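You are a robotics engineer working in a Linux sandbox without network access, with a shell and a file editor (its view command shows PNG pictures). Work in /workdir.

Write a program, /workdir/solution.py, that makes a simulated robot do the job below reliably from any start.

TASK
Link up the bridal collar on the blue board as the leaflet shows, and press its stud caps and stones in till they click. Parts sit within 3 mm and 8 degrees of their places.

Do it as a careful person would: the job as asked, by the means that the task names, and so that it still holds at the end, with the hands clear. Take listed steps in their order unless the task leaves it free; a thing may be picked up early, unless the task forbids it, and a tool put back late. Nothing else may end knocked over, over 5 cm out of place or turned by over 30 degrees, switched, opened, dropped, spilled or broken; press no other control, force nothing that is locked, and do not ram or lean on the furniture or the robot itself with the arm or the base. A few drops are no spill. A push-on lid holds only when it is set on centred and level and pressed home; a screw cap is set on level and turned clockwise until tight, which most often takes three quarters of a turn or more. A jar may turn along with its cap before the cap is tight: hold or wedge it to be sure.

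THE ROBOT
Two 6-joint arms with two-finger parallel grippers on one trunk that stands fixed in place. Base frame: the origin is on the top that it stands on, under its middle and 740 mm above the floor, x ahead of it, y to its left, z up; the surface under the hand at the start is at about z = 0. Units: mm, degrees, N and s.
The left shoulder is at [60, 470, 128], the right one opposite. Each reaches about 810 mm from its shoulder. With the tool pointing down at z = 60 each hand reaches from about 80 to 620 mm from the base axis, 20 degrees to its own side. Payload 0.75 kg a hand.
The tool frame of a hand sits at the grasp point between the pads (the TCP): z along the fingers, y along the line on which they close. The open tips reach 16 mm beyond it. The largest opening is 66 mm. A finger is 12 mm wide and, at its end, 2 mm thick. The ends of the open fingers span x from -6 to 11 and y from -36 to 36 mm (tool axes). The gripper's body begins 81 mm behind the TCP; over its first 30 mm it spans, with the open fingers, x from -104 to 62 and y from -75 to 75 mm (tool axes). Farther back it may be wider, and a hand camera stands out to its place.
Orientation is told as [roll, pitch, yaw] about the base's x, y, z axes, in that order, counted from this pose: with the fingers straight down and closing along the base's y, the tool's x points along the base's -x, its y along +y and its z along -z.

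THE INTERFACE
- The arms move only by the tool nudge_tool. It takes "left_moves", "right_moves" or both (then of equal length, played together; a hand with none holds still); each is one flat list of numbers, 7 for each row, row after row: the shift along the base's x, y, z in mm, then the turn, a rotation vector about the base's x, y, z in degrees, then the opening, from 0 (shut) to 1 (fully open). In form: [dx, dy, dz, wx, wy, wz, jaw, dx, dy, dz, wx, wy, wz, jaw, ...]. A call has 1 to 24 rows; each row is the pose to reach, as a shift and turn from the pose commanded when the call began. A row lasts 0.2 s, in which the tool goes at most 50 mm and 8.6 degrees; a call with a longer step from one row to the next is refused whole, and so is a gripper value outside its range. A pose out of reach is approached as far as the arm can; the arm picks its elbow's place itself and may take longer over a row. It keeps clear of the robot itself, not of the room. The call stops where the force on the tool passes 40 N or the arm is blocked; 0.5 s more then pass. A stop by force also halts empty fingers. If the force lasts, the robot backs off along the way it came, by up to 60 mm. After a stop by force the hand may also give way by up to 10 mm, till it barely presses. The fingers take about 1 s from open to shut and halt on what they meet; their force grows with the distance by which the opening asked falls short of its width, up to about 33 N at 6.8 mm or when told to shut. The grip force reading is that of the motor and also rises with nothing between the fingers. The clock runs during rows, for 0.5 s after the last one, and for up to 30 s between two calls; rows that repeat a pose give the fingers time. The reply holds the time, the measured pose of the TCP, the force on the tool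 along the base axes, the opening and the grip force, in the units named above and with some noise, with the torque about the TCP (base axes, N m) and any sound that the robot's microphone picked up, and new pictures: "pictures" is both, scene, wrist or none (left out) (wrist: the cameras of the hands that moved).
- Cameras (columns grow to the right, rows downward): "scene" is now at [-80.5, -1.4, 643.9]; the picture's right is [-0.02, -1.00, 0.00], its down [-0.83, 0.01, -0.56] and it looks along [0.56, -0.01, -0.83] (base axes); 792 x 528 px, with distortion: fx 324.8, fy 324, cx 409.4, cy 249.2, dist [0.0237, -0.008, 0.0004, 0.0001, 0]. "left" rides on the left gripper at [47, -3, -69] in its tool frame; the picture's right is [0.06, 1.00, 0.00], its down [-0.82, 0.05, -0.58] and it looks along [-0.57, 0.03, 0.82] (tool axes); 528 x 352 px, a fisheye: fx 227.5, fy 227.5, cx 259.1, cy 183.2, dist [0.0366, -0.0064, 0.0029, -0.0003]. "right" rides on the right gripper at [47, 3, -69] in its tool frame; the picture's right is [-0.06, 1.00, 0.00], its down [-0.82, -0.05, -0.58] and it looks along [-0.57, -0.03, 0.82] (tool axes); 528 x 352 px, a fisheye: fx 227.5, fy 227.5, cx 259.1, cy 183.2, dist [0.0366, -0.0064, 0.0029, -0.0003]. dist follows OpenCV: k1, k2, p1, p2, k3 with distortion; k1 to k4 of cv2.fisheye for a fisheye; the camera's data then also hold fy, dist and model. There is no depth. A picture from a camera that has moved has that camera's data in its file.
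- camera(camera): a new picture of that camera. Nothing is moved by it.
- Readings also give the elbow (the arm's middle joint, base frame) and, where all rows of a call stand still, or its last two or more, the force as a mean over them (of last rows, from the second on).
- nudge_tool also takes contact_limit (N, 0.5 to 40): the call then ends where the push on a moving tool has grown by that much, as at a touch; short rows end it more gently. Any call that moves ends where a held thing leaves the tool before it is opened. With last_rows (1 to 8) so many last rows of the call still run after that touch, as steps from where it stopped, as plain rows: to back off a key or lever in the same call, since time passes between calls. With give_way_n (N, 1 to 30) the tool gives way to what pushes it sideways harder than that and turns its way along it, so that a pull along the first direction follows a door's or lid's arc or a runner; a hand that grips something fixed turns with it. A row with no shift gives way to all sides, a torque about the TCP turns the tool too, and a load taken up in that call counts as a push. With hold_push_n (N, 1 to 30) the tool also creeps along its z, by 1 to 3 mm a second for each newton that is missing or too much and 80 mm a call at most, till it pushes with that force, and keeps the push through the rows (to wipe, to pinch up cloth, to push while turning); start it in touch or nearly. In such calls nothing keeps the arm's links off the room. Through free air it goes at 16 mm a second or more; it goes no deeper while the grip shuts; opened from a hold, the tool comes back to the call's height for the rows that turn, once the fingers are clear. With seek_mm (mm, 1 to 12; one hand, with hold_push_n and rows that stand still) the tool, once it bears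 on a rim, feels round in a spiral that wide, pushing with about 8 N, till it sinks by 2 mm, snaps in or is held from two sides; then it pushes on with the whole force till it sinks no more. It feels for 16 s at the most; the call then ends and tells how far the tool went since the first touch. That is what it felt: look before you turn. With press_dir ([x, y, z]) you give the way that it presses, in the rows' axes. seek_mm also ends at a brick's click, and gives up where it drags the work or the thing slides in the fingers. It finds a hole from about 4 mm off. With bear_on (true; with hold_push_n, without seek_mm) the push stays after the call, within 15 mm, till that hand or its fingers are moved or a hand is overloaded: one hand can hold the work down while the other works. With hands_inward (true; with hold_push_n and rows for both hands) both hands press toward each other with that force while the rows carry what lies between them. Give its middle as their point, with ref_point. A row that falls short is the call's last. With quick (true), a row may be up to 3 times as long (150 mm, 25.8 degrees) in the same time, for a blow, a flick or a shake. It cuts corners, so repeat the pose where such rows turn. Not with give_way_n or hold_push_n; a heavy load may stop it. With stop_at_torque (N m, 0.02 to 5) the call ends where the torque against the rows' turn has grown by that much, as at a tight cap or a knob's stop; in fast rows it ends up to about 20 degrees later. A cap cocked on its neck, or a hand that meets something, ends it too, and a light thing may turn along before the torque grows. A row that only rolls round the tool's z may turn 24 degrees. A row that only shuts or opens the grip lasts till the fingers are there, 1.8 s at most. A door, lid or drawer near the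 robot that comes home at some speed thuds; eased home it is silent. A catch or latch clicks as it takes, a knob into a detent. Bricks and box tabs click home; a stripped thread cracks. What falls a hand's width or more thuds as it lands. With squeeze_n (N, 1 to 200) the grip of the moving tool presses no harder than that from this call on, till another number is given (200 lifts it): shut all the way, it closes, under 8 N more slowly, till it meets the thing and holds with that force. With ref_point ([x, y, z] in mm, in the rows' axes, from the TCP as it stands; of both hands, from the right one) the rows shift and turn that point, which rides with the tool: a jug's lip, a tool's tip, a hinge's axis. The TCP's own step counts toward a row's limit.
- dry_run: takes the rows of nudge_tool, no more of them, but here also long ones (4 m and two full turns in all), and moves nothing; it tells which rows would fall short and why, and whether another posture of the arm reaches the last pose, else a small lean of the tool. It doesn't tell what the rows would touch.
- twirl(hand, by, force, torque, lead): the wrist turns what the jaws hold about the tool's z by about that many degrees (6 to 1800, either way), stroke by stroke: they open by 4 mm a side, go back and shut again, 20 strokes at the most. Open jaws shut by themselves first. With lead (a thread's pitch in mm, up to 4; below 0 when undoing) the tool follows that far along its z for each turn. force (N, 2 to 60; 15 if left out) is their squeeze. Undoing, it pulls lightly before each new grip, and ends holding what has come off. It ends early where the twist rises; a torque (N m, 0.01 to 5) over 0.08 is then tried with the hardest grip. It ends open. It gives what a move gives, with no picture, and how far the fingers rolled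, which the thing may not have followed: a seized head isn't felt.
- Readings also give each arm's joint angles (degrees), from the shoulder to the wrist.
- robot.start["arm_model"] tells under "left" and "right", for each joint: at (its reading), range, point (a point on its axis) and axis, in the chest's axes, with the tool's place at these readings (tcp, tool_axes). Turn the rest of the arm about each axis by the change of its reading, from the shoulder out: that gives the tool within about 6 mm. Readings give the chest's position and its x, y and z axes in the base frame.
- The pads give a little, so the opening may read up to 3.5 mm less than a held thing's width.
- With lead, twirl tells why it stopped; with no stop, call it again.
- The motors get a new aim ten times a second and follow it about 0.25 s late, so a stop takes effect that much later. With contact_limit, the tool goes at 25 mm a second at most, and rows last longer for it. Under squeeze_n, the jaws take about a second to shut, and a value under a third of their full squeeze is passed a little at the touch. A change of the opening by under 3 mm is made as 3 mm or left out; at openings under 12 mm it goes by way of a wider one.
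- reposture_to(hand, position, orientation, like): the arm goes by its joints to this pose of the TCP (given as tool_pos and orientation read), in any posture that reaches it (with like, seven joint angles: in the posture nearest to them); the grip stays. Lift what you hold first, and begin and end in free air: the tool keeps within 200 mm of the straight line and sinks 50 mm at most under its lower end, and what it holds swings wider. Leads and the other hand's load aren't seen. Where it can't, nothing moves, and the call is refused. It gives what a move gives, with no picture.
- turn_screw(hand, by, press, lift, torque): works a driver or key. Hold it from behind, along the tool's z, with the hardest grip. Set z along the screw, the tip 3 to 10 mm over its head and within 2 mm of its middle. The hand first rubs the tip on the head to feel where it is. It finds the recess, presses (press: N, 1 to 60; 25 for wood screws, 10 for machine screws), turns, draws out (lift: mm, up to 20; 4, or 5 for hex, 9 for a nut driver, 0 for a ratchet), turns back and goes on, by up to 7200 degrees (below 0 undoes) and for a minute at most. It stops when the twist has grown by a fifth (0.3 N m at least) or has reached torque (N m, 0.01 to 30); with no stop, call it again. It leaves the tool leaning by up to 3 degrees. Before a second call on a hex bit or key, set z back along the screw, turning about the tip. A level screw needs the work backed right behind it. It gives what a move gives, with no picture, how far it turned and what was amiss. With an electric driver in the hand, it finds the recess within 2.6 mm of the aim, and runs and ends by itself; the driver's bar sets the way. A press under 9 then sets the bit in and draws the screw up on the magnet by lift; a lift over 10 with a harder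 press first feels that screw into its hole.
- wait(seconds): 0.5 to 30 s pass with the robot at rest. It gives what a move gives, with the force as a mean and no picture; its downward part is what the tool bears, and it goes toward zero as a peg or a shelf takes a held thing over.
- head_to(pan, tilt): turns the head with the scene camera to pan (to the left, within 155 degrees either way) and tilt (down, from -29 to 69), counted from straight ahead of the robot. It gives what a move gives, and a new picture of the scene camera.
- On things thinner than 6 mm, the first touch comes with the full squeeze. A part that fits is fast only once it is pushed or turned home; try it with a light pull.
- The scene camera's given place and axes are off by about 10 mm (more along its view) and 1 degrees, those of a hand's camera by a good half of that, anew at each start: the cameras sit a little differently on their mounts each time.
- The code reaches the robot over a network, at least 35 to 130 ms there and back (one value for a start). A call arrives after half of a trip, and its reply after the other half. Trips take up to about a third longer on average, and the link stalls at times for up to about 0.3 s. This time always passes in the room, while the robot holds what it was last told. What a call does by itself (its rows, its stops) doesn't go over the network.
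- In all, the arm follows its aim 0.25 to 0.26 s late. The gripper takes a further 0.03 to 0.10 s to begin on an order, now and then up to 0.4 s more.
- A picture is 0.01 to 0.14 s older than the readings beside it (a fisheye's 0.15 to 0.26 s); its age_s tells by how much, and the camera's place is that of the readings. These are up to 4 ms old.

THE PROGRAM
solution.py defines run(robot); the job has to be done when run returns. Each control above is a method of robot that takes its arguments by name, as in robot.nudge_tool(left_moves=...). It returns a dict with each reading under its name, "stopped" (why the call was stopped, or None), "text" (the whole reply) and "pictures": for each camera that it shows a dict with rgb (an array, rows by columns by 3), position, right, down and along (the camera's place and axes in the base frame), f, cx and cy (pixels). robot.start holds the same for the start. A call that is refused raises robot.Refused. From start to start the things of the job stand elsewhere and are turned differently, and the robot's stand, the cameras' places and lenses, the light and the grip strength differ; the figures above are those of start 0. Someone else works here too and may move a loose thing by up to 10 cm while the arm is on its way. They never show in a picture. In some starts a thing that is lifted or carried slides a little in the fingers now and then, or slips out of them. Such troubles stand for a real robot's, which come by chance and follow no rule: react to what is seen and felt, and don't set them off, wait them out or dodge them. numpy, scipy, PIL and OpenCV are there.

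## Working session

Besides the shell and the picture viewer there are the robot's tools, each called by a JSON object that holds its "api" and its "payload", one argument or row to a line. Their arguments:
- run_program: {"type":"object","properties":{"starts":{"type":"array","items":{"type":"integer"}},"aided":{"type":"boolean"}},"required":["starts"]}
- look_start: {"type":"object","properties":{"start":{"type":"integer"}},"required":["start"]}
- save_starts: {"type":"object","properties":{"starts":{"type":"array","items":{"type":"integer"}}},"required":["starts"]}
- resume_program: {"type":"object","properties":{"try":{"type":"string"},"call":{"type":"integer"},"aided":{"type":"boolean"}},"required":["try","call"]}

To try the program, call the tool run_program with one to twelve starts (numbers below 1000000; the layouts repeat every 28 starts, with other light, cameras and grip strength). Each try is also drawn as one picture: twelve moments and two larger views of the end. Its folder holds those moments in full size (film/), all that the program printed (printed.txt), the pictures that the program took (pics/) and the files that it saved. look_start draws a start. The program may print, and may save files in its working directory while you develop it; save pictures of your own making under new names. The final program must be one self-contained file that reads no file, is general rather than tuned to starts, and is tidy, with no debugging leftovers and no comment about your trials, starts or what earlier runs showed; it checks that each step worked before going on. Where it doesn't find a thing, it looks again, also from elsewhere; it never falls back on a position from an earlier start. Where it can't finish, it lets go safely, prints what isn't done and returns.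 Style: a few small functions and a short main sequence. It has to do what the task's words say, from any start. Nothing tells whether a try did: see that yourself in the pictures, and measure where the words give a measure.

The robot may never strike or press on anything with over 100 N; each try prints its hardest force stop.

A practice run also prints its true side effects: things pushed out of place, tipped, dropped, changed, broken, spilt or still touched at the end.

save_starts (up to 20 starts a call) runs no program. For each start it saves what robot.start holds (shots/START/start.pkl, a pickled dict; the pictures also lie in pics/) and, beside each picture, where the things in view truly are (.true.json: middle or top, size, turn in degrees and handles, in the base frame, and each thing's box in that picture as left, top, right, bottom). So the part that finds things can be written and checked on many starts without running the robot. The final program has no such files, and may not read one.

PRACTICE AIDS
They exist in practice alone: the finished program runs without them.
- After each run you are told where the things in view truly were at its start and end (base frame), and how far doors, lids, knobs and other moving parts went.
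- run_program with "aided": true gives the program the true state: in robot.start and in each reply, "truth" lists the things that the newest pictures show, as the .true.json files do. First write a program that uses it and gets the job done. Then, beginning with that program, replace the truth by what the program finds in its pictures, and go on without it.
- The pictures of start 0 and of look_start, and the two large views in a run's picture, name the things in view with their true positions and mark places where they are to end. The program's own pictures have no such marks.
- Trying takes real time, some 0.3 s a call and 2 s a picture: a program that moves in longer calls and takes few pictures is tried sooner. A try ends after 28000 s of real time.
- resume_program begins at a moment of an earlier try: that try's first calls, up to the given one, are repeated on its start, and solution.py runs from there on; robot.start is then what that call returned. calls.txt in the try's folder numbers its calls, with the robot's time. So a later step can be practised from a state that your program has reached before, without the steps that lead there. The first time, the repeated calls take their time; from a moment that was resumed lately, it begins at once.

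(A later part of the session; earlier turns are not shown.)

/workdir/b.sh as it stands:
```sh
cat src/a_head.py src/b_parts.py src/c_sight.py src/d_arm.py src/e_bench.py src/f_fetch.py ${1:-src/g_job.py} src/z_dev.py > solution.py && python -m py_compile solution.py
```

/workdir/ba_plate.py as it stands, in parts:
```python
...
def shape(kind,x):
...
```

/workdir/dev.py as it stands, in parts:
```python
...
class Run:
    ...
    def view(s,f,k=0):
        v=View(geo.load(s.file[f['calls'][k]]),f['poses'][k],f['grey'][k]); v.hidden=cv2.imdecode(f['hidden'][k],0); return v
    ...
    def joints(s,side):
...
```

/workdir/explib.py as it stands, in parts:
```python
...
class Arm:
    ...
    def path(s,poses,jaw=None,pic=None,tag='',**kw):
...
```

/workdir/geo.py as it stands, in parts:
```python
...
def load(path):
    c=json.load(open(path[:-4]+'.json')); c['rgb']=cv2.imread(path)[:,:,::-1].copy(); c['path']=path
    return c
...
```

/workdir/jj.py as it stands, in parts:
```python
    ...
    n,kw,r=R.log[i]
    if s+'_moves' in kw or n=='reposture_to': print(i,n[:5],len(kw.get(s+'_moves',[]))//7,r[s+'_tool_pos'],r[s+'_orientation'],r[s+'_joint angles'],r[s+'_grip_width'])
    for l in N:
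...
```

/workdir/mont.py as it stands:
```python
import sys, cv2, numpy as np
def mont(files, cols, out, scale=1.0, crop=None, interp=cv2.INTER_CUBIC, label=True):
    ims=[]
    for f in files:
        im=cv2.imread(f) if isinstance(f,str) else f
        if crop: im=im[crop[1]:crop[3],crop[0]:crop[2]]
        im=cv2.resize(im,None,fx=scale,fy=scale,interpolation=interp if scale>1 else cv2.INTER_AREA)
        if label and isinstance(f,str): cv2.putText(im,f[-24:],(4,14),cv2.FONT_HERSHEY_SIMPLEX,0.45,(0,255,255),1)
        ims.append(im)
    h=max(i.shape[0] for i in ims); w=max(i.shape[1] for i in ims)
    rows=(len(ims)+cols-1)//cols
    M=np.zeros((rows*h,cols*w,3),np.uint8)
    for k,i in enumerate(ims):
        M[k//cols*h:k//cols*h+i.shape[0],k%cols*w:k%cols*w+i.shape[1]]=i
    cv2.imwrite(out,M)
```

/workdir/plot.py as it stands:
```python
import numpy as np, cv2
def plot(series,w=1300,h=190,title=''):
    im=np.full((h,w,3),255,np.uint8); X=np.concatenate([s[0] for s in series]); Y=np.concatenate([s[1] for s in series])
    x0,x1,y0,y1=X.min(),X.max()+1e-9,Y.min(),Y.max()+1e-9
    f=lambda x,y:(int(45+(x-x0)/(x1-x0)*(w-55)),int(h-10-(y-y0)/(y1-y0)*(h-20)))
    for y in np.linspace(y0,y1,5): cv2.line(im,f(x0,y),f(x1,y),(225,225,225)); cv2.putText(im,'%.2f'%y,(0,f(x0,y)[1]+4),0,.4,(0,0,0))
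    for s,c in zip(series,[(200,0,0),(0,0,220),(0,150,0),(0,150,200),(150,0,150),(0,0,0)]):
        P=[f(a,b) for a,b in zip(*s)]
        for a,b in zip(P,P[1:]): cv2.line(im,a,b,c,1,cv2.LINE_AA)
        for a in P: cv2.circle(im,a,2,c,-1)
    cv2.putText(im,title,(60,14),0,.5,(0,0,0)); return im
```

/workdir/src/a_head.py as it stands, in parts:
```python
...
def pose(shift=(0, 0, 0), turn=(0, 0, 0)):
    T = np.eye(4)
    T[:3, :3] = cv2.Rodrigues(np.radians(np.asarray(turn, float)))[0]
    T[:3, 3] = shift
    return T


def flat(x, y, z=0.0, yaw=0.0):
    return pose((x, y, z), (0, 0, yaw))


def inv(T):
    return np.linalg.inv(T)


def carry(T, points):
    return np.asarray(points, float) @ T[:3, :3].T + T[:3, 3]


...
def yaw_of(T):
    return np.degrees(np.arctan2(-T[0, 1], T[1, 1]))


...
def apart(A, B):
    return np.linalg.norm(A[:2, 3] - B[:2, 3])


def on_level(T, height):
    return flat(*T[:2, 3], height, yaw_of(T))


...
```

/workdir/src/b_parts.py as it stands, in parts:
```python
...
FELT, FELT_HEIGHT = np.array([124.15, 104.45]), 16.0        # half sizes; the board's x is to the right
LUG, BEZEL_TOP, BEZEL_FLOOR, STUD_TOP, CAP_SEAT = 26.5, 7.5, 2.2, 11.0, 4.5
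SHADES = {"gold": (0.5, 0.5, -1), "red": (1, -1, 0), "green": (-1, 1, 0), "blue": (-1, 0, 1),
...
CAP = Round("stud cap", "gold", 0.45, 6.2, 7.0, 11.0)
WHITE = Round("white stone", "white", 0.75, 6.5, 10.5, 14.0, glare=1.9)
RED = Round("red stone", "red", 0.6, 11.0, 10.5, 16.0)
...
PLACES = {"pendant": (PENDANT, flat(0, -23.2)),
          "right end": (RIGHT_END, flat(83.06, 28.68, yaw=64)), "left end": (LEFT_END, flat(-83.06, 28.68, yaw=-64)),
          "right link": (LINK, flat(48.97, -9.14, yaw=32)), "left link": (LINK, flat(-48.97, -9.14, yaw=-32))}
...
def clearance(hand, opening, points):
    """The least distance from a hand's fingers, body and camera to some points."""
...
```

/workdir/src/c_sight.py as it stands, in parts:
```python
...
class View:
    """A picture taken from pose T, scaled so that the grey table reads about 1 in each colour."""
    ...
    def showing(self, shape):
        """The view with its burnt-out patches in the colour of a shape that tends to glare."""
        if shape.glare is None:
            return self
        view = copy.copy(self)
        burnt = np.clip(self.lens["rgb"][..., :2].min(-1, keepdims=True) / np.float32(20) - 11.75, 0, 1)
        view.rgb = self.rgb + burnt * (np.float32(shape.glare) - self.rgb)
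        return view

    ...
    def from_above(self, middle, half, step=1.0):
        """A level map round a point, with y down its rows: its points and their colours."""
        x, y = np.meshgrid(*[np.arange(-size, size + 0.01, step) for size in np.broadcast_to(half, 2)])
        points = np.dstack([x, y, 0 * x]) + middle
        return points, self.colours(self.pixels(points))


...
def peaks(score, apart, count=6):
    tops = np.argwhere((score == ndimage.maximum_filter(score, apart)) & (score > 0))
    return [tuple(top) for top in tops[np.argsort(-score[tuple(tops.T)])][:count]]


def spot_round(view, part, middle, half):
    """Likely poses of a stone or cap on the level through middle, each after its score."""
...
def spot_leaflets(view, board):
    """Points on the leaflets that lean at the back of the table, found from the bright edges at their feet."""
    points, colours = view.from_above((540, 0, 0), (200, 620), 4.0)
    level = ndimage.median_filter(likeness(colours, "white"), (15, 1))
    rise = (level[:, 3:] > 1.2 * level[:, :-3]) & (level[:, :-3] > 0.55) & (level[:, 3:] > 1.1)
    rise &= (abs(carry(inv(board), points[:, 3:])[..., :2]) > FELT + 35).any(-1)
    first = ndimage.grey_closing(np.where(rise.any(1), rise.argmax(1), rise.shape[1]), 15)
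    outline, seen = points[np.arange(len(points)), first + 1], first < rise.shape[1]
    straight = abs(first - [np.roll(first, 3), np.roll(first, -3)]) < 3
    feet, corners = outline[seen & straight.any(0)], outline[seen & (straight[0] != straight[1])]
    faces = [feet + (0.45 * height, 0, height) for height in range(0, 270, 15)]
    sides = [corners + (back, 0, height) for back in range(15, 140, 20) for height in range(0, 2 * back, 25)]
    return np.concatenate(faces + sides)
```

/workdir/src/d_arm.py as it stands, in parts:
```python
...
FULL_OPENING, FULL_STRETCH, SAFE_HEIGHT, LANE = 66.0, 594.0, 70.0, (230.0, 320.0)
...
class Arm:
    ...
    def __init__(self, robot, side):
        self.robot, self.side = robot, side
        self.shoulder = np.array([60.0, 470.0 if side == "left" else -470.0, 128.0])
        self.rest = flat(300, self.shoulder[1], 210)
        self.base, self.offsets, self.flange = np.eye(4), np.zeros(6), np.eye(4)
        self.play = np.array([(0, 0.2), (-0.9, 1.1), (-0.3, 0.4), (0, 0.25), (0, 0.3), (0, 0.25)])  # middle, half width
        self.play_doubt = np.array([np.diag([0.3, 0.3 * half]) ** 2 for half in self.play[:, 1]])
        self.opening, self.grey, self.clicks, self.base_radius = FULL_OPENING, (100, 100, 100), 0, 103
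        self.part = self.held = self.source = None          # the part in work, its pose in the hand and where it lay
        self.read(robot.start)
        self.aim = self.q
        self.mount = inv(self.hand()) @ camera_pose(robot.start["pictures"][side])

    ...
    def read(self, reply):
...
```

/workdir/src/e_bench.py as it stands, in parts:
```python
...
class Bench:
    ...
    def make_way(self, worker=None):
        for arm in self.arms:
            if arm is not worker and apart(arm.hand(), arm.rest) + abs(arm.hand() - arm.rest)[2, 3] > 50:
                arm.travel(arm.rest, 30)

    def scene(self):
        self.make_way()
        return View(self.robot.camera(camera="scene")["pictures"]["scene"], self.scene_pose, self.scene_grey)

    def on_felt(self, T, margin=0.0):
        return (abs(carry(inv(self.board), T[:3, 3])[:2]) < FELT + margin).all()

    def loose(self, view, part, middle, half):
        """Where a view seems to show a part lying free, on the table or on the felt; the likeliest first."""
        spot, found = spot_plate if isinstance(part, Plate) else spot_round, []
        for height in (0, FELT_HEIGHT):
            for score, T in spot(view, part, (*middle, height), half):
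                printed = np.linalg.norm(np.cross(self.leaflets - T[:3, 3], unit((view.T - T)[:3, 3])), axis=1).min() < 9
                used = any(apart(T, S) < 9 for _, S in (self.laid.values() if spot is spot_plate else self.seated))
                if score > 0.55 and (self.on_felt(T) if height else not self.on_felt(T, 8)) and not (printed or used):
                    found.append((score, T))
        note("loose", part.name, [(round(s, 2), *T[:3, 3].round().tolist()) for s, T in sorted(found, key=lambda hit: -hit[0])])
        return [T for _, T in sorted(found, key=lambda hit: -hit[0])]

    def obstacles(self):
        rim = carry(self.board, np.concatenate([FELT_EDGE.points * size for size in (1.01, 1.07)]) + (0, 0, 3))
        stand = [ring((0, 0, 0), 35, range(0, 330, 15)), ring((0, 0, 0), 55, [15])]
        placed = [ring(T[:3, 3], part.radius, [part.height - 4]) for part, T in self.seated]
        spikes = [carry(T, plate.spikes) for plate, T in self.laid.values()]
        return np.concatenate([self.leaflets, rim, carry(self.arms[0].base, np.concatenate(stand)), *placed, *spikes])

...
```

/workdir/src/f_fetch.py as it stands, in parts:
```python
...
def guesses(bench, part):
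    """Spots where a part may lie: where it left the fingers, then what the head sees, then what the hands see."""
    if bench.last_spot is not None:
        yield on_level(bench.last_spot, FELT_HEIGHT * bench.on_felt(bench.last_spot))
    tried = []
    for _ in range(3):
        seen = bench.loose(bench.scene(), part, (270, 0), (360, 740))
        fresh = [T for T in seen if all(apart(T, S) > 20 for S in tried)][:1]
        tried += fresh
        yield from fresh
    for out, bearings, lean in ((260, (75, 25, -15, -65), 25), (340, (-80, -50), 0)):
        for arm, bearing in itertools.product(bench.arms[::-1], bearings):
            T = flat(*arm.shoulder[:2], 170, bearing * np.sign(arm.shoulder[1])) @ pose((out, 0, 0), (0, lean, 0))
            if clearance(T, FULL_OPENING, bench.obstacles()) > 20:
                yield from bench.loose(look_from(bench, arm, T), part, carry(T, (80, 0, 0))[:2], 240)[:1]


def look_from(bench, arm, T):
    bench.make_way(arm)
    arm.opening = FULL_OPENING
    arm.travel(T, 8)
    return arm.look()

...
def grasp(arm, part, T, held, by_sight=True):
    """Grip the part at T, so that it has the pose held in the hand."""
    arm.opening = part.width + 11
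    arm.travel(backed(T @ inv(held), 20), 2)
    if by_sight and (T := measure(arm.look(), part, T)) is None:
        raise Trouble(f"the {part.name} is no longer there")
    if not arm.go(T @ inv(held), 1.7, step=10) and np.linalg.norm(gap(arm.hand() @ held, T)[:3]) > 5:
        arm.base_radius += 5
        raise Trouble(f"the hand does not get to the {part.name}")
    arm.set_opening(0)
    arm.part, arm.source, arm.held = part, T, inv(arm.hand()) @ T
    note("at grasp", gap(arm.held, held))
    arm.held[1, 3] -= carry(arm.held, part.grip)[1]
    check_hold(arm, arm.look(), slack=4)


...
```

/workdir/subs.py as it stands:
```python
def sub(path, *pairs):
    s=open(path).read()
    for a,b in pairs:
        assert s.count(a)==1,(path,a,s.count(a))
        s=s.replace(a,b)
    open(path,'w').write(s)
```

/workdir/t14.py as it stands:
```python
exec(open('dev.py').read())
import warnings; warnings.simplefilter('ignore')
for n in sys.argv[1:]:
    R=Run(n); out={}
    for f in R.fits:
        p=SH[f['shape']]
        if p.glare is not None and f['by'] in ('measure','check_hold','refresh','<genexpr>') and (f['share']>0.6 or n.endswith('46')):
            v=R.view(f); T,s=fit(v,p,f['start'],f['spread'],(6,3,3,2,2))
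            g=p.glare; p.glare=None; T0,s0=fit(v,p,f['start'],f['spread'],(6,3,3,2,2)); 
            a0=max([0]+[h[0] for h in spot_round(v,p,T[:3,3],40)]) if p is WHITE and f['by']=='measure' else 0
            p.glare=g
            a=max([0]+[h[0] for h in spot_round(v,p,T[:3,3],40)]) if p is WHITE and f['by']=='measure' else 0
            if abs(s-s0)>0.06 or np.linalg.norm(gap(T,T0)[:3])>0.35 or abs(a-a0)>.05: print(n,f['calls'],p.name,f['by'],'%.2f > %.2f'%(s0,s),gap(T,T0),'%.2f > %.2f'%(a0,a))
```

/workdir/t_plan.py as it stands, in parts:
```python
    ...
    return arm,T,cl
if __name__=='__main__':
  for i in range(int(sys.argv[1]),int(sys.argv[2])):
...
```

View /workdir/v/a.png

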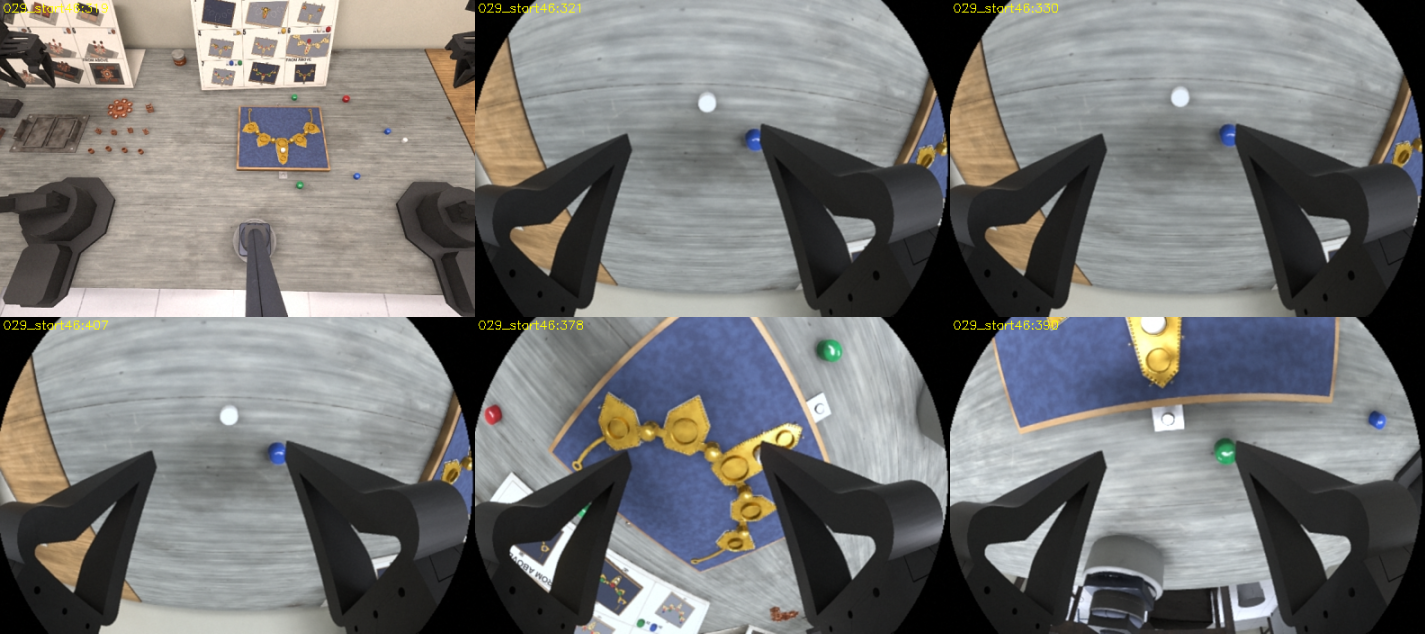

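```bash
cd /workdir && cat > t15.py <<'E'
exec(open('dev.py').read())
import warnings; warnings.simplefilter('ignore')
for d in sorted(glob.glob('runs/02[279]_*')):
    R=Run.__new__(Run); R.dir=d; R.fits=pickle.load(open(d+'/fits.pkl','rb')); R.log=pickle.load(open(d+'/log.pkl','rb'))
    fs=[f for f in sorted(glob.glob(d+'/pics/*.png'),key=lambda f:int(f.split('/')[-1].split('_')[0])) if not f.split('/')[-1].startswith('000_')]
    cs=[i for i,l in enumerate(R.log) if i for c in l[2]['pictures']]; R.file=dict(zip(cs,fs))
    seen=set(); out=[]
    for f in R.fits:
        if f['shape']=='white stone' and f['by']=='measure' and f['share']>.8 and f['calls'][0] not in seen and len(out)<3:
            seen.add(f['calls'][0]); v=R.view(f); P,C=v.from_above(f['T'][:3,3]+(0,0,9),3,1); P,G=v.from_above(f['T'][:3,3],30,2)
            out.append('%s g%s top%s'%((np.nanmedian(C,(0,1))*v.grey).round().astype(int),(np.nanmedian(G,(0,1))*v.grey).round().astype(int)[1],v.lens['rgb'].max((0,1))))
            g=v.grey
    if out: print(d[5:],g.round(),*out[::2])
E
python t15.py
```

```text
022_start1 [134. 134. 127.] [236 234 225] g115 top[255 255 255] [247 244 235] g132 top[255 255 255]
022_start13 [148. 150. 141.] [237 234 228] g125 top[255 255 255] [206 205 195] g102 top[255 255 255]
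022_start23 [154. 155. 149.] [251 250 249] g145 top[255 255 255] [253 252 249] g142 top[255 255 255]
022_start5 [120. 118. 104.] [240 212 182] g108 top[255 255 255] [238 230 212] g118 top[255 255 253]
022_start6 [134. 130. 123.] [204 193 183] g99 top[255 255 255] [234 224 214] g119 top[255 255 255]
027_start28 [158. 157. 136.] [241 241 228] g127 top[244 246 235] [236 235 217] g139 top[242 243 229]
027_start35 [112. 114. 112.] [179 178 178] g91 top[233 214 214] [187 187 185] g97 top[222 225 224]
027_start36 [112. 110. 104.] [218 212 206] g117 top[255 239 235] [213 206 199] g111 top[233 227 224]
027_start37 [123. 129. 126.] [242 247 246] g123 top[255 255 255] [206 212 211] g120 top[255 255 255]
027_start38 [151. 146. 129.] [175 168 147] g106 top[255 231 246] [173 167 150] g92 top[255 237 226]
027_start39 [122. 121. 113.] [218 211 204] g108 top[255 255 255] [177 174 166] g99 top[253 231 222]
027_start40 [133. 134. 124.] [186 184 171] g98 top[255 255 255] [254 254 250] g132 top[255 255 255]
027_start42 [138. 144. 134.] [202 206 203] g105 top[233 238 255] [179 184 176] g95 top[240 245 241]
027_start43 [124. 126. 118.] [238 237 226] g115 top[255 255 255] [201 200 193] g105 top[239 255 253]
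027_start44 [147. 146. 133.] [215 212 200] g113 top[228 235 219] [243 241 229] g144 top[255 255 250]
027_start45 [110. 110. 105.] [215 212 207] g94 top[255 245 255] [210 206 201] g107 top[250 237 255]
029_start26 [98. 93. 83.] [186 174 159] g81 top[237 224 204] [156 147 135] g73 top[185 171 160]
029_start27 [ 97. 107. 111.] [190 204 210] g110 top[221 235 249] [192 207 213] g108 top[215 229 255]
029_start35 [112. 114. 112.] [198 197 195] g104 top[230 238 235] [189 189 188] g98 top[238 232 234]
029_start46 [170. 175. 177.] [231 240 249] g136 top[235 246 255] [243 255 255] g165 top[255 255 255]
029_start5 [120. 118. 104.] [227 202 174] g103 top[255 247 255] [237 229 212] g116 top[255 255 246]
```

```bash
cd /workdir && cp -r src old/src_029 && cat > /tmp/t.py <<'E'
exec(open('dev.py').read())
R=Run('029_start46')
B=[f for f in R.fits if f['by']=='spot_board'][0]['T']; B=on_level(B,16)
print(carry(inv(B),(170,-106,0)))
f=[f for f in R.fits if f['calls'][0]==390][0]; v=R.view(f)
P,C=v.from_above(carry(B,(0,-125,-12)),30,0.2); cv2.imwrite('v/a.png',np.clip(np.nan_to_num(C)*150,0,255)[:,:,::-1]); print(yaw_of(B))
A,_=R.joints('right')
for z in (210,260,290,310): print(z,A.joints(flat(300,-470,z)))
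E
python /tmp/t.py; cat subs.py; ls runs | tail -40 | tr '\n' ' '
```

```text
[   2.41 -123.68  -16.  ]
-90.84762482375056
210 [  0.   -22.02 112.43   0.    89.59   0.  ]
260 [  0.   -21.31 102.27   0.    99.05   0.  ]
290 [  0.   -20.16  95.45   0.   104.71   0.  ]
310 [  0.   -19.07  90.55   0.   108.52   0.  ]
def sub(path, *pairs):
    s=open(path).read()
    for a,b in pairs:
        assert s.count(a)==1,(path,a,s.count(a))
        s=s.replace(a,b)
    open(path,'w').write(s)
021_start3 021_start4 022_start1 022_start13 022_start21 022_start23 022_start26 022_start27 022_start5 022_start6 023_start5 024_start21 024_start3 024_start6 025_start13 025_start2 025_start3 025_start6 026_start21 026_start27 026_start3 026_start6 027_start28 027_start35 027_start36 027_start37 027_start38 027_start39 027_start40 027_start42 027_start43 027_start44 027_start45 027_start46 028_start1 029_start26 029_start27 029_start35 029_start46 029_start5 [ WARN:0@0.460] global loadsave.cpp:1063 imwrite_ Unsupported depth image for selected encoder is fallbacked to CV_8U.
```

View /workdir/v/a.png

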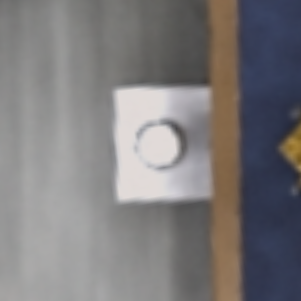

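```bash
cd /workdir && cat > /tmp/e.py <<'E'
from subs import sub
sub('src/b_parts.py',
("LUG, BEZEL_TOP,","TAB = flat(0, -123)                                         # the bright tab that bolts the board down\nLUG, BEZEL_TOP,"))
sub('src/c_sight.py',
('''        burnt = np.clip(self.lens["rgb"][..., :2].min(-1, keepdims=True) / np.float32(20) - 11.75, 0, 1)
''','''        level = self.lens["rgb"] / np.maximum(self.lens["rgb"].max((0, 1)), np.float32(232))
        burnt = np.clip((level[..., np.array(shape.glare) > 1].min(-1, keepdims=True) - 0.92) / 0.06, 0, 1)
'''),
("(200, 620), 4.0)","(200, 780), 4.0)"))
sub('src/b_parts.py',("glare=1.9)","glare=(1.9, 1.9, 1.9))"))
sub('src/d_arm.py',("self.shoulder[1], 210)","self.shoulder[1], 290)"))
sub('src/e_bench.py',
('''                used = any(apart(T, S) < 9 for _, S in (self.laid.values() if spot is spot_plate else self.seated))
                if score > 0.55 and (self.on_felt(T) if height else not self.on_felt(T, 8)) and not (printed or used):
''','''                used = any(apart(T, S) < 9 for _, S in (self.laid.values() if spot is spot_plate else self.seated))
                lies = self.on_felt(T) if height else not self.on_felt(T, 8) and apart(T, self.board @ TAB) > 14
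                if score > 0.55 and lies and not (printed or used):
'''))
sub('src/f_fetch.py',
('''            if clearance(T, FULL_OPENING, bench.obstacles()) > 20:
                yield from bench.loose(look_from(bench, arm, T), part, carry(T, (80, 0, 0))[:2], 240)[:1]


def look_from(bench, arm, T):
    bench.make_way(arm)
''','''            if clearance(T, FULL_OPENING, bench.obstacles()) > 20:
                yield from bench.loose(look_from(bench, arm, T), part, carry(T, (80, 0, 0))[:2], 240)[:1]


def look_from(bench, arm, T):
    while clearance(T, FULL_OPENING, bench.leaflets) < 0:
        T = pose((-5, 0, 0)) @ T
    bench.make_way(arm)
'''))
E
python /tmp/e.py && sh b.sh && cat > /tmp/t.py <<'E'
exec(open('dev.py').read())
import warnings; warnings.simplefilter('ignore')
R=Run('029_start46')
g=[f for f in R.fits if f['calls'][0]==407][0]
class Rb: start=dict(R.log[0][2])
for c in (321,330,339,353,407):
    v=View(geo.load(R.file[c]),g['poses'][0],g['grey'][0])
    print(c,[(round(float(s),2),T[:2,3].round()) for s,T in spot_round(v,WHITE,g['T'][:3,3],60)][:3])
for c in (378,390):
    f=[f for f in R.fits if f['calls'][0]==c][0]; v=R.view(f)
    for h in (0,16): print(c,h,[(round(float(s),2),T[:2,3].round()) for s,T in spot_round(v,WHITE,(*f['T'][:2,3],h),100)][:3])
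E
python /tmp/t.py; python t14.py 027_start46 029_start46 022_start23 027_start28 2>&1 | head -40
```

```text
321 [(0.83, array([ 284., -464.])), (0.1, array([ 243., -453.])), (0.09, array([ 221., -407.]))]
330 [(1.15, array([ 279., -465.])), (0.08, array([ 239., -456.])), (0.07, array([ 251., -407.]))]
339 [(1.17, array([ 281., -467.])), (0.09, array([ 240., -456.])), (0.08, array([ 221., -407.]))]
353 [(1.16, array([ 282., -465.])), (0.09, array([ 242., -453.])), (0.08, array([ 221., -407.]))]
407 [(0.82, array([ 281., -467.])), (0.09, array([ 240., -456.])), (0.09, array([ 221., -407.]))]
378 0 [(0.72, array([ 172., -106.])), (0.14, array([ 205., -105.])), (0.05, array([ 166., -169.]))]
378 16 [(0.73, array([ 175., -115.])), (0.06, array([ 172., -171.])), (0.06, array([74., -9.]))]
390 0 [(0.94, array([ 238., -104.])), (0.89, array([ 170., -104.])), (0.15, array([ 149., -189.]))]
390 16 [(1.04, array([ 236., -104.])), (0.85, array([ 175., -111.])), (0.12, array([130., -60.]))]
Traceback (most recent call last):
  File "/workdir/t14.py", line 7, in <module>
    if p.glare is not None and f['by'] in ('measure','check_hold','refresh','<genexpr>') and (f['share']>0.6 or n.endswith('46')):
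       ^^^^^^^
AttributeError: 'Drawing' object has no attribute 'glare'
```

```bash
cd /workdir && for s in 21 27 3 6; do echo == $s; grep -E "INJECT|TROUBLE|RIGHTING" runs/026_start$s/notes.txt | cut -c1-120 | tail -12; done; ls runs/026_start3 runs/026_start3/film | head -40; cat b.sh bf.sh
```

```text
== 21
[413] TROUBLE injected
[422] RIGHTING stud cap right 15.22 90.0 20.0
[483] INJECT white stone rim
[509] TROUBLE the white stone has not clicked in
[552] INJECT white stone rim
[579] TROUBLE the white stone has not clicked in
[593] TROUBLE the white stone is no longer there
[604] RIGHTING white stone right 50.94 180.0 110.0
[608] TROUBLE the white stone is no longer there
[626] TROUBLE the white stone is not in the fingers
[644] TROUBLE the white stone is not in the fingers
[664] TROUBLE the white stone is not in the fingers
== 27
[116] TROUBLE the left end plate is no longer there
[275] INJECT stud cap rim
[285] TROUBLE the stud cap has not clicked in
[362] INJECT stud cap high
[364] TROUBLE injected
[398] TROUBLE the stud cap was not found
[430] TROUBLE the stud cap was not found
[464] TROUBLE the stud cap was not found
[500] TROUBLE the stud cap was not found
[534] TROUBLE the stud cap was not found
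== 3
[200] INJECT stud cap high
[202] TROUBLE injected
[311] INJECT stud cap high
[313] TROUBLE injected
[361] TROUBLE the stud cap was not found
[409] TROUBLE the stud cap was not found
[451] TROUBLE the stud cap was not found
[491] TROUBLE the stud cap was not found
[531] TROUBLE the stud cap was not found
== 6
[54] TROUBLE the pendant plate is no longer there
[236] INJECT stud cap rim
[246] TROUBLE the stud cap has not clicked in
[305] INJECT stud cap hover
[307] TROUBLE injected
[355] TROUBLE the stud cap was not found
[388] TROUBLE the stud cap was not found
[421] TROUBLE the stud cap was not found
[454] TROUBLE the stud cap was not found
[487] TROUBLE the stud cap was not found
[520] TROUBLE the stud cap was not found
runs/026_start3:
calls.txt
film
film.png
fits.pkl
log.pkl
notes.txt
pics
printed.txt
solution.py

runs/026_start3/film:
00_0s.png
01_48s.png
02_118s.png
03_186s.png
04_272s.png
05_397s.png
06_509s.png
07_595s.png
08_661s.png
09_716s.png
10_819s.png
11_883s.png
cat src/a_head.py src/b_parts.py src/c_sight.py src/d_arm.py src/e_bench.py src/f_fetch.py ${1:-src/g_job.py} src/z_dev.py > solution.py && python -m py_compile solution.py
cat src/g_job.py src/x_fault.py > v/main.py && sh b.sh v/main.py
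```

```bash
cd /workdir && cat >> dev.py <<'E'
def open_run(d):
    R=Run.__new__(Run); R.dir=d='runs/'+d; R.fits=pickle.load(open(d+'/fits.pkl','rb')); R.log=pickle.load(open(d+'/log.pkl','rb'))
    fs=[f for f in sorted(glob.glob(d+'/pics/*.png'),key=lambda f:int(f.split('/')[-1].split('_')[0])) if not f.split('/')[-1].startswith('000_')]
    cs=[i for i,l in enumerate(R.log) if i for c in l[2]['pictures']]; R.file=dict(zip(cs,fs))
    f=[f for f in R.fits if f['by']=='spot_board'][-1]; R.board=on_level(f['T'],16); R.sp=R.board@inv(f['T'])@f['poses'][0]; R.sg=f['grey'][0]
    R.scenes=[c for c in R.file if 'scene' in R.file[c]]; R.scene=lambda c:View(geo.load(R.file[c]),R.sp,R.sg)
    return R
E
cat > t16.py <<'E'
exec(open('dev.py').read())
ims=[]
for n,c in (('026_start27',364),('026_start3',313),('026_start6',307),('026_start3',202),('026_start21',413)):
    R=open_run(n); a=max(s for s in R.scenes if s<c); b=min(s for s in R.scenes if s>c)
    M=[R.scene(k).from_above(R.board[:3,3]+(0,0,6),(110,130),1.0)[1] for k in (a,b)]
    D=M[1]-M[0]*np.median(M[1],(0,1))/np.median(M[0],(0,1)); L=cv2.GaussianBlur(np.linalg.norm(D,axis=-1),(0,0),3)
    print(n,a,b,np.median(M[1],(0,1))/np.median(M[0],(0,1)),[(t,round(float(L[t]),2)) for t in peaks(L,20,3)])
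    ims+=[np.clip(m*130,0,255).astype(np.uint8)[:,:,::-1] for m in (M[0],M[1],abs(D)*2)]
mont(ims,6,'v/a.png',1.1)
E
python t16.py
```

```text
026_start27 347 371 [1. 1. 1.] [((np.int64(131), np.int64(84)), 0.62), ((np.int64(8), np.int64(138)), 0.05), ((np.int64(36), np.int64(220)), 0.05)]
026_start3 287 323 [1. 1. 1.] [((np.int64(219), np.int64(126)), 0.64), ((np.int64(109), np.int64(85)), 0.06), ((np.int64(215), np.int64(153)), 0.06)]
026_start6 287 326 [1. 1. 1.] [((np.int64(61), np.int64(121)), 0.9), ((np.int64(94), np.int64(100)), 0.47), ((np.int64(35), np.int64(182)), 0.43)]
026_start3 184 234 [1. 1. 1.] [((np.int64(158), np.int64(88)), 0.68), ((np.int64(90), np.int64(83)), 0.16), ((np.int64(60), np.int64(96)), 0.13)]
026_start21 346 470 [1. 1. 1.] [((np.int64(200), np.int64(120)), 0.54), ((np.int64(245), np.int64(126)), 0.2), ((np.int64(173), np.int64(78)), 0.17)]
```

View /workdir/v/a.png

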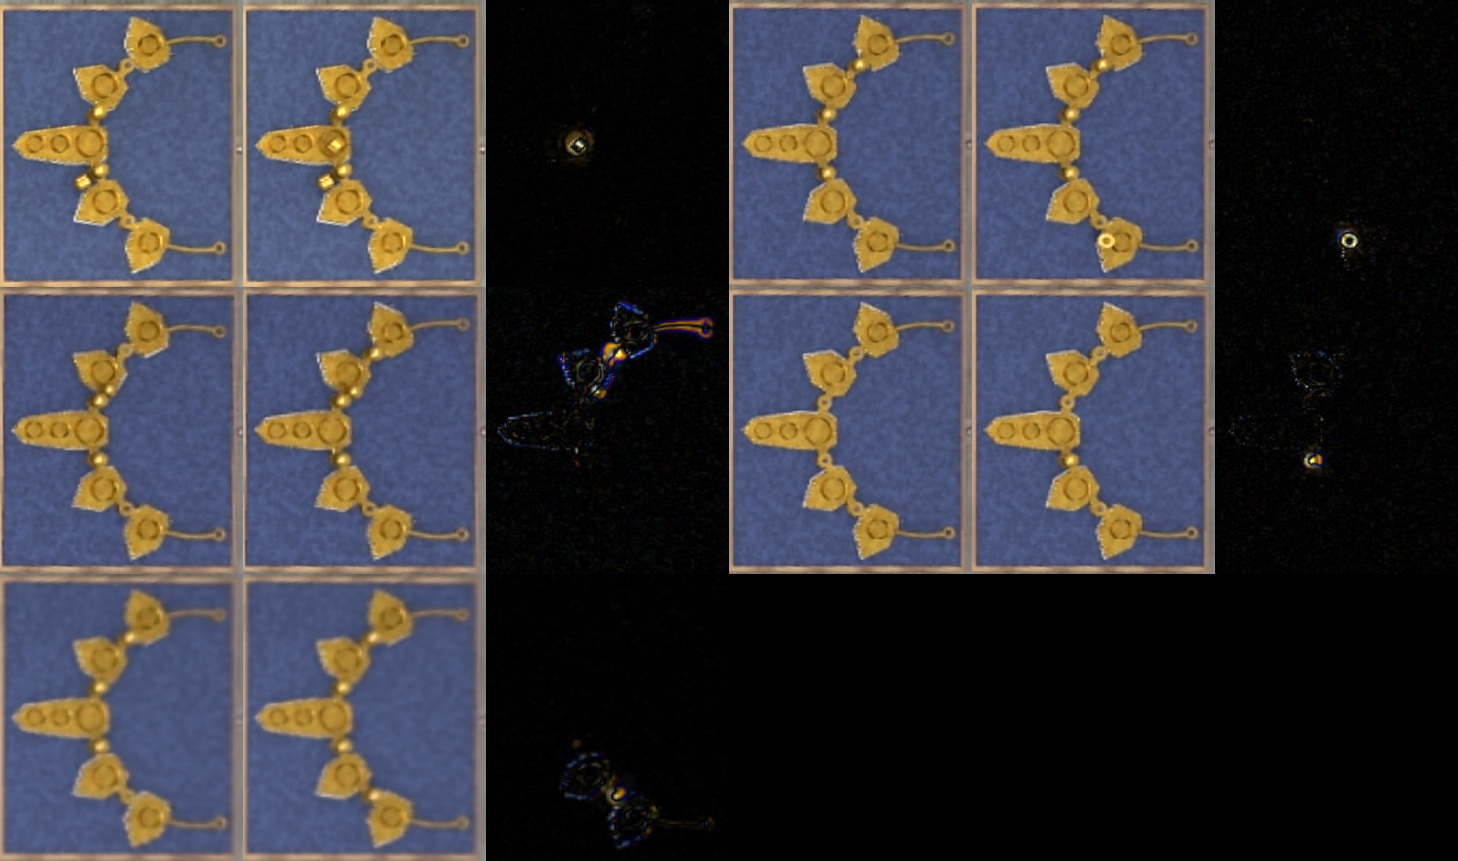

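```bash
cd /workdir && cat > /tmp/t.py <<'E'
exec(open('dev.py').read())
import re,os
for d in sorted(glob.glob('runs/0[12]*')):
    if not os.path.exists(d+'/notes.txt') or not os.path.exists(d+'/log.pkl'): continue
    N=open(d+'/notes.txt').read().split('\n')
    for k,l in enumerate(N):
        if 'REPLY' in l and 'left the tool' in l:
            c=int(l[1:l.index(']')]); log=pickle.load(open(d+'/log.pkl','rb')); side='left' if 'left hand' in l else 'right'
            g=[x for x in N[:k] if 'at grasp' in x][-1]; p=[x for x in N[:k] if 'in hand' in x][-1]
            nxt=[x for x in N[k:] if ' measure ' in x][:1]
            print(d[5:],c,g[:6],p[6:32],log[c][2][side+'_tool_pos'],log[c][2].get('heard'),nxt[0][:110] if nxt else '')
E
python /tmp/t.py; cat src/x_drop.py | head -60
```

```text
019_start1 59 [54] a n hand pendant plate [-0.0 [235.9, 136.3, 82.2] None [65] measure pendant plate [ 189.15  209.66   -0.82   -0.07   -0.06 -122.83] 0.97
022_start1 116 [113]  in hand left end plate [ 0 [286.7, 88.5, 85.0] None [122] measure left end plate [ 293.69  135.17   -0.45   -0.08   -0.58 -162.51] 0.99
022_start26 272 [266]  in hand stud cap [-0.08  0 [307.1, -105.5, 50.3] None 
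027_start43 83 [80] a n hand right end plate [ 0 [306.8, 167.7, 87.9] None [88] measure right end plate [ 363.75  250.02   -1.22    0.61    0.19 -128.  ] 0.97
027_start46 162 [159]  in hand pendant plate [ 0. [88.8, 111.2, 92.2] None [171] measure pendant plate [59.95 67.46  0.58  0.91 -0.06 65.1 ] 0.87
029_start26 188 [185]  in hand link plate [-0.14  [242.4, -97.0, 66.6] None [195] measure link plate [ 217.64 -100.32   16.6     0.24   -0.54  117.33] 0.85

def viewpoint(bench, arm, T, slant):
    """A hand pose from which its camera looks at T from close by, at that angle to the upright."""
    eye = T @ pose((0, 0, 7), (0, -slant, 0)) @ pose((0, 0, 115))
    tilt = pose(turn=(0, 14 - 0.7 * slant, 0))
    hand = pose((inv(T) @ eye)[:3, 3] - (tilt @ arm.mount)[:3, 3]) @ tilt
    obstacles = near(bench.obstacles(), T)
    hands = [T @ flat(0, 0, 0, yaw) @ hand for yaw in range(0, 360, 15)]
    return cheapest((strain(arm, H, FULL_OPENING, obstacles), H) for H in hands)


def run(robot):
    bench = Bench(robot)
    for arm in bench.arms: arm.anchor()
    survey(bench)
    for arm in bench.arms: tie_to_board(bench, arm)
    view = bench.scene()
    rng = np.random.default_rng(int(abs(bench.board[1, 3]) * 10))
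    todo = [(p, T) for p, n in ((CAP, 4), (WHITE, 2), (RED, 1), (BLUE, 2), (GREEN, 2)) for T in bench.loose(view, p, (270, 0), (360, 740))[:n]]
    for part, T in todo:
        for again in range(2):
          try:
            bench.last_spot = T
            goal = bench.board @ flat(rng.uniform(-90, 90), rng.uniform(-70, 30))
            if rng.random() < 0.5: goal = flat(rng.uniform(150, 330), bench.board[1, 3] - rng.uniform(170, 260))
            arm, place = fetch(bench, part, [goal @ flat(0, 0, 0, yaw) for yaw in range(0, 360, 15)])
            G = raised(place, rng.uniform(40, 60)) @ inv(arm.held)
            G = min((G @ pose(turn=(0, s * 32, 0)) for s in (1, -1)), key=lambda H: strain(arm, H, 30, bench.obstacles()))
            arm.travel(G, 10); arm.set_opening(66); arm.part = None
            robot.wait(seconds=2)
            T = bench.last_spot = place
            _, T, _ = find(bench, part, [place])
            for slant in (0, 60):
                cost, H = viewpoint(bench, arm, T, slant)
                if cost < 40:
                    v = look_from(bench, arm, H)
                    fit([v], part, T, (3, 3, 0, 0, 0, 0))
                    note("view", part.name, slant, cost, H[:3, 3])
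            tr = [t for t in LOG[-1][2]['truth'] if t['name'][:3] == part.name[:3]]
            if min(tr, key=lambda t: np.linalg.norm(T[:2, 3] - t['centre'][:2]))['tilt'] > 20: 
                bench.seated.append((part, T))
                break
          except Trouble as why:
            note("TROUBLE", why)
            tidy_up(bench)


def tidy_up(bench):
    for arm in bench.arms:
        if arm.hand()[2, 3] < SAFE_HEIGHT:
            let_go(arm)
    bench.make_way()
```

```bash
cd /workdir && cat > t16.py <<'E'
exec(open('dev.py').read())
def change(R,a,b,part,level=9):
    (P,A),(_,B)=[R.scene(k).from_above(R.board[:3,3]+(0,0,level),(110,130),1.0) for k in (a,b)]
    D=np.clip(np.linalg.norm(B-A,axis=-1)/0.3,0,1)
    L=cv2.GaussianBlur(D,(0,0),part.radius/1.5)
    return [(P[t][:2].round(1),round(float(L[t]),2)) for t in peaks(L,20,3)]
if __name__=='__main__':
  for n,c in (('026_start27',364),('026_start3',313),('026_start6',307),('026_start3',202),('026_start21',413)):
    R=open_run(n); a=max(s for s in R.scenes if s<c); b=min(s for s in R.scenes if s>c)
    tr=R.log[b][2]['truth']; 
    pend=[t for t in tr if 'pendant' in t['name']][0]
    print(n,change(R,a,b,CAP)); print('   ',carry(R.board,(0,-23.2-32.5,0))[:2]-pend['centre'][:2],[(t['centre'],t.get('tilt')) for t in tr if t['name']=='stud cap'])
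  # normal steps: seat positions
  for n in ('027_start28','027_start40','029_start46'):
    R=open_run(n)
    seats=[(p,(R.board@mark@s)[:2,3]) for k in ('studs','bezels') for _,(pl,mark) in PLACES.items() for p,s in getattr(pl,k)]
    for a,b in zip(R.scenes[1:],R.scenes[2:]):
        c=change(R,a,b,CAP); d=[np.linalg.norm(c[0][0]-s) for p,s in seats]
        if min(d)<8 and c[0][1]>.3:
            p,s=seats[np.argmin(d)]; c=change(R,a,b,p); print(n,p.name,c[0][0]-s,[x[1] for x in c])
E
python t16.py
```

```text
026_start27 [(array([ 273.1, -193.2]), 0.86), (array([ 334.1, -311.2]), 0.16), (array([ 415.1, -286.2]), 0.15)]
    [  2.4  -12.13] [([263.0, -144.0, 23.0], 121), ([277.0, -207.0, 26.0], 0), ([272.0, -176.0, 24.0], 89), ([278.0, -154.0, 26.0], 0)]
026_start3 [(array([250.5,  53.2]), 0.85), (array([217.5, -52.8]), 0.17), (array([ 249.5, -124.8]), 0.14)]
    [-8.22 -1.88] [([256.0, -101.0, 26.0], 0), ([227.0, -3.0, 26.0], 0), ([261.0, 58.0, 24.0], 147), ([228.0, -56.0, 26.0], 0)]
026_start6 [(array([ 316.9, -113.2]), 0.97), (array([ 392.9, -138.2]), 0.85), (array([305.9, -79.2]), 0.79)]
    [ 12.16 -14.55] [([288.0, -65.0, 25.0], 14), ([277.0, -57.0, 26.0], 0), ([278.0, -4.0, 26.0], 0), ([307.0, -99.0, 26.0], 0)]
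026_start3 [(array([222.5,  -3.8]), 0.89), (array([217.5, -70.8]), 0.35), (array([204.5, -88.8]), 0.32)]
    [-8.22 -2.88] [([408.0, -196.0, 6.0], 0), ([227.0, -3.0, 26.0], 0), ([288.0, -232.0, 6.0], 0), ([405.0, -112.0, 6.0], 0)]
026_start21 [(array([289.5,  -2.8]), 0.85), (array([296.5,  40.2]), 0.45), (array([253.5, -32.8]), 0.44)]
    [-21.21   6.09] [([305.0, -151.0, 26.0], 0), ([279.0, -54.0, 26.0], 0), ([306.0, -10.0, 27.0], 0), ([278.0, -107.0, 26.0], 0)]
027_start28 blue stone [-3.01  1.95] [1.0, 0.8, 0.12]
027_start28 blue stone [-2.43 -1.36] [1.0, 0.8, 0.12]
027_start28 green stone [-1.63  1.31] [1.0, 0.36, 0.32]
027_start28 green stone [-1.7  0. ] [1.0, 0.3, 0.26]
027_start28 stud cap [1.43 0.72] [0.84, 0.34, 0.25]
027_start28 stud cap [1.97 0.72] [0.84, 0.52, 0.5]
027_start28 stud cap [-0.49  1.41] [0.75, 0.23, 0.16]
027_start28 stud cap [2.76 1.53] [0.76, 0.49, 0.4]
027_start28 white stone [ 2.   -0.49] [0.95, 0.48, 0.26]
027_start28 white stone [ 1.1  -0.29] [0.95, 0.43, 0.41]
027_start28 red stone [1.   0.27] [0.9, 0.17, 0.15]
027_start28 blue stone [ 1.99 -1.05] [0.96, 0.5, 0.16]
027_start28 blue stone [1.57 0.64] [0.95, 0.31, 0.21]
027_start28 green stone [ 2.37 -0.69] [0.95, 0.48, 0.4]
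027_start40 blue stone [-4.62  2.61] [1.0, 0.81, 0.09]
027_start40 blue stone [-3.85 -0.69] [1.0, 0.79, 0.09]
027_start40 green stone [-4.23  0.87] [1.0, 0.27, 0.26]
027_start40 green stone [-3.14 -0.42] [1.0, 0.36, 0.34]
027_start40 stud cap [ 1.7 -0.9] [0.91, 0.36, 0.25]
027_start40 stud cap [-0.35  0.09] [0.87, 0.18, 0.15]
027_start40 stud cap [-1.6  -0.47] [0.8, 0.33, 0.3]
027_start40 stud cap [ 0.84 -0.34] [0.86, 0.19, 0.18]
027_start40 white stone [ 0.97 -1.  ] [0.94, 0.37, 0.36]
027_start40 white stone [ 1.07 -0.41] [0.93, 0.34, 0.33]
027_start40 red stone [-0.02 -0.51] [0.89, 0.22, 0.22]
027_start40 blue stone [ 1.38 -1.39] [0.94, 0.19, 0.13]
027_start40 blue stone [2.15 1.31] [0.95, 0.56, 0.43]
027_start40 green stone [ 0.77 -3.13] [0.95, 0.58, 0.38]
029_start46 blue stone [-3.88  2.54] [1.0, 0.8, 0.13]
029_start46 blue stone [-4.55 -0.76] [1.0, 0.79, 0.12]
029_start46 green stone [-3.38  1.94] [1.0, 0.13, 0.13]
029_start46 green stone [-2.95 -0.36] [1.0, 0.47, 0.42]
029_start46 stud cap [ 1.8  -0.82] [0.87, 0.38, 0.37]
029_start46 stud cap [-0.41  0.17] [0.84, 0.43, 0.38]
029_start46 stud cap [-0.81  0.53] [0.83, 0.15, 0.13]
029_start46 stud cap [ 0.08 -0.34] [0.83, 0.32, 0.3]
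029_start46 white stone [ 0.99 -0.81] [0.94, 0.47, 0.44]
029_start46 white stone [ 1.09 -0.15] [0.93, 0.24, 0.19]
029_start46 red stone [ 1.   -0.41] [0.87, 0.2, 0.14]
029_start46 blue stone [ 2.12 -0.46] [0.95, 0.46, 0.34]
029_start46 blue stone [1.45 0.24] [0.95, 0.24, 0.13]
029_start46 green stone [ 0.62 -2.06] [0.94, 0.36, 0.34]
```

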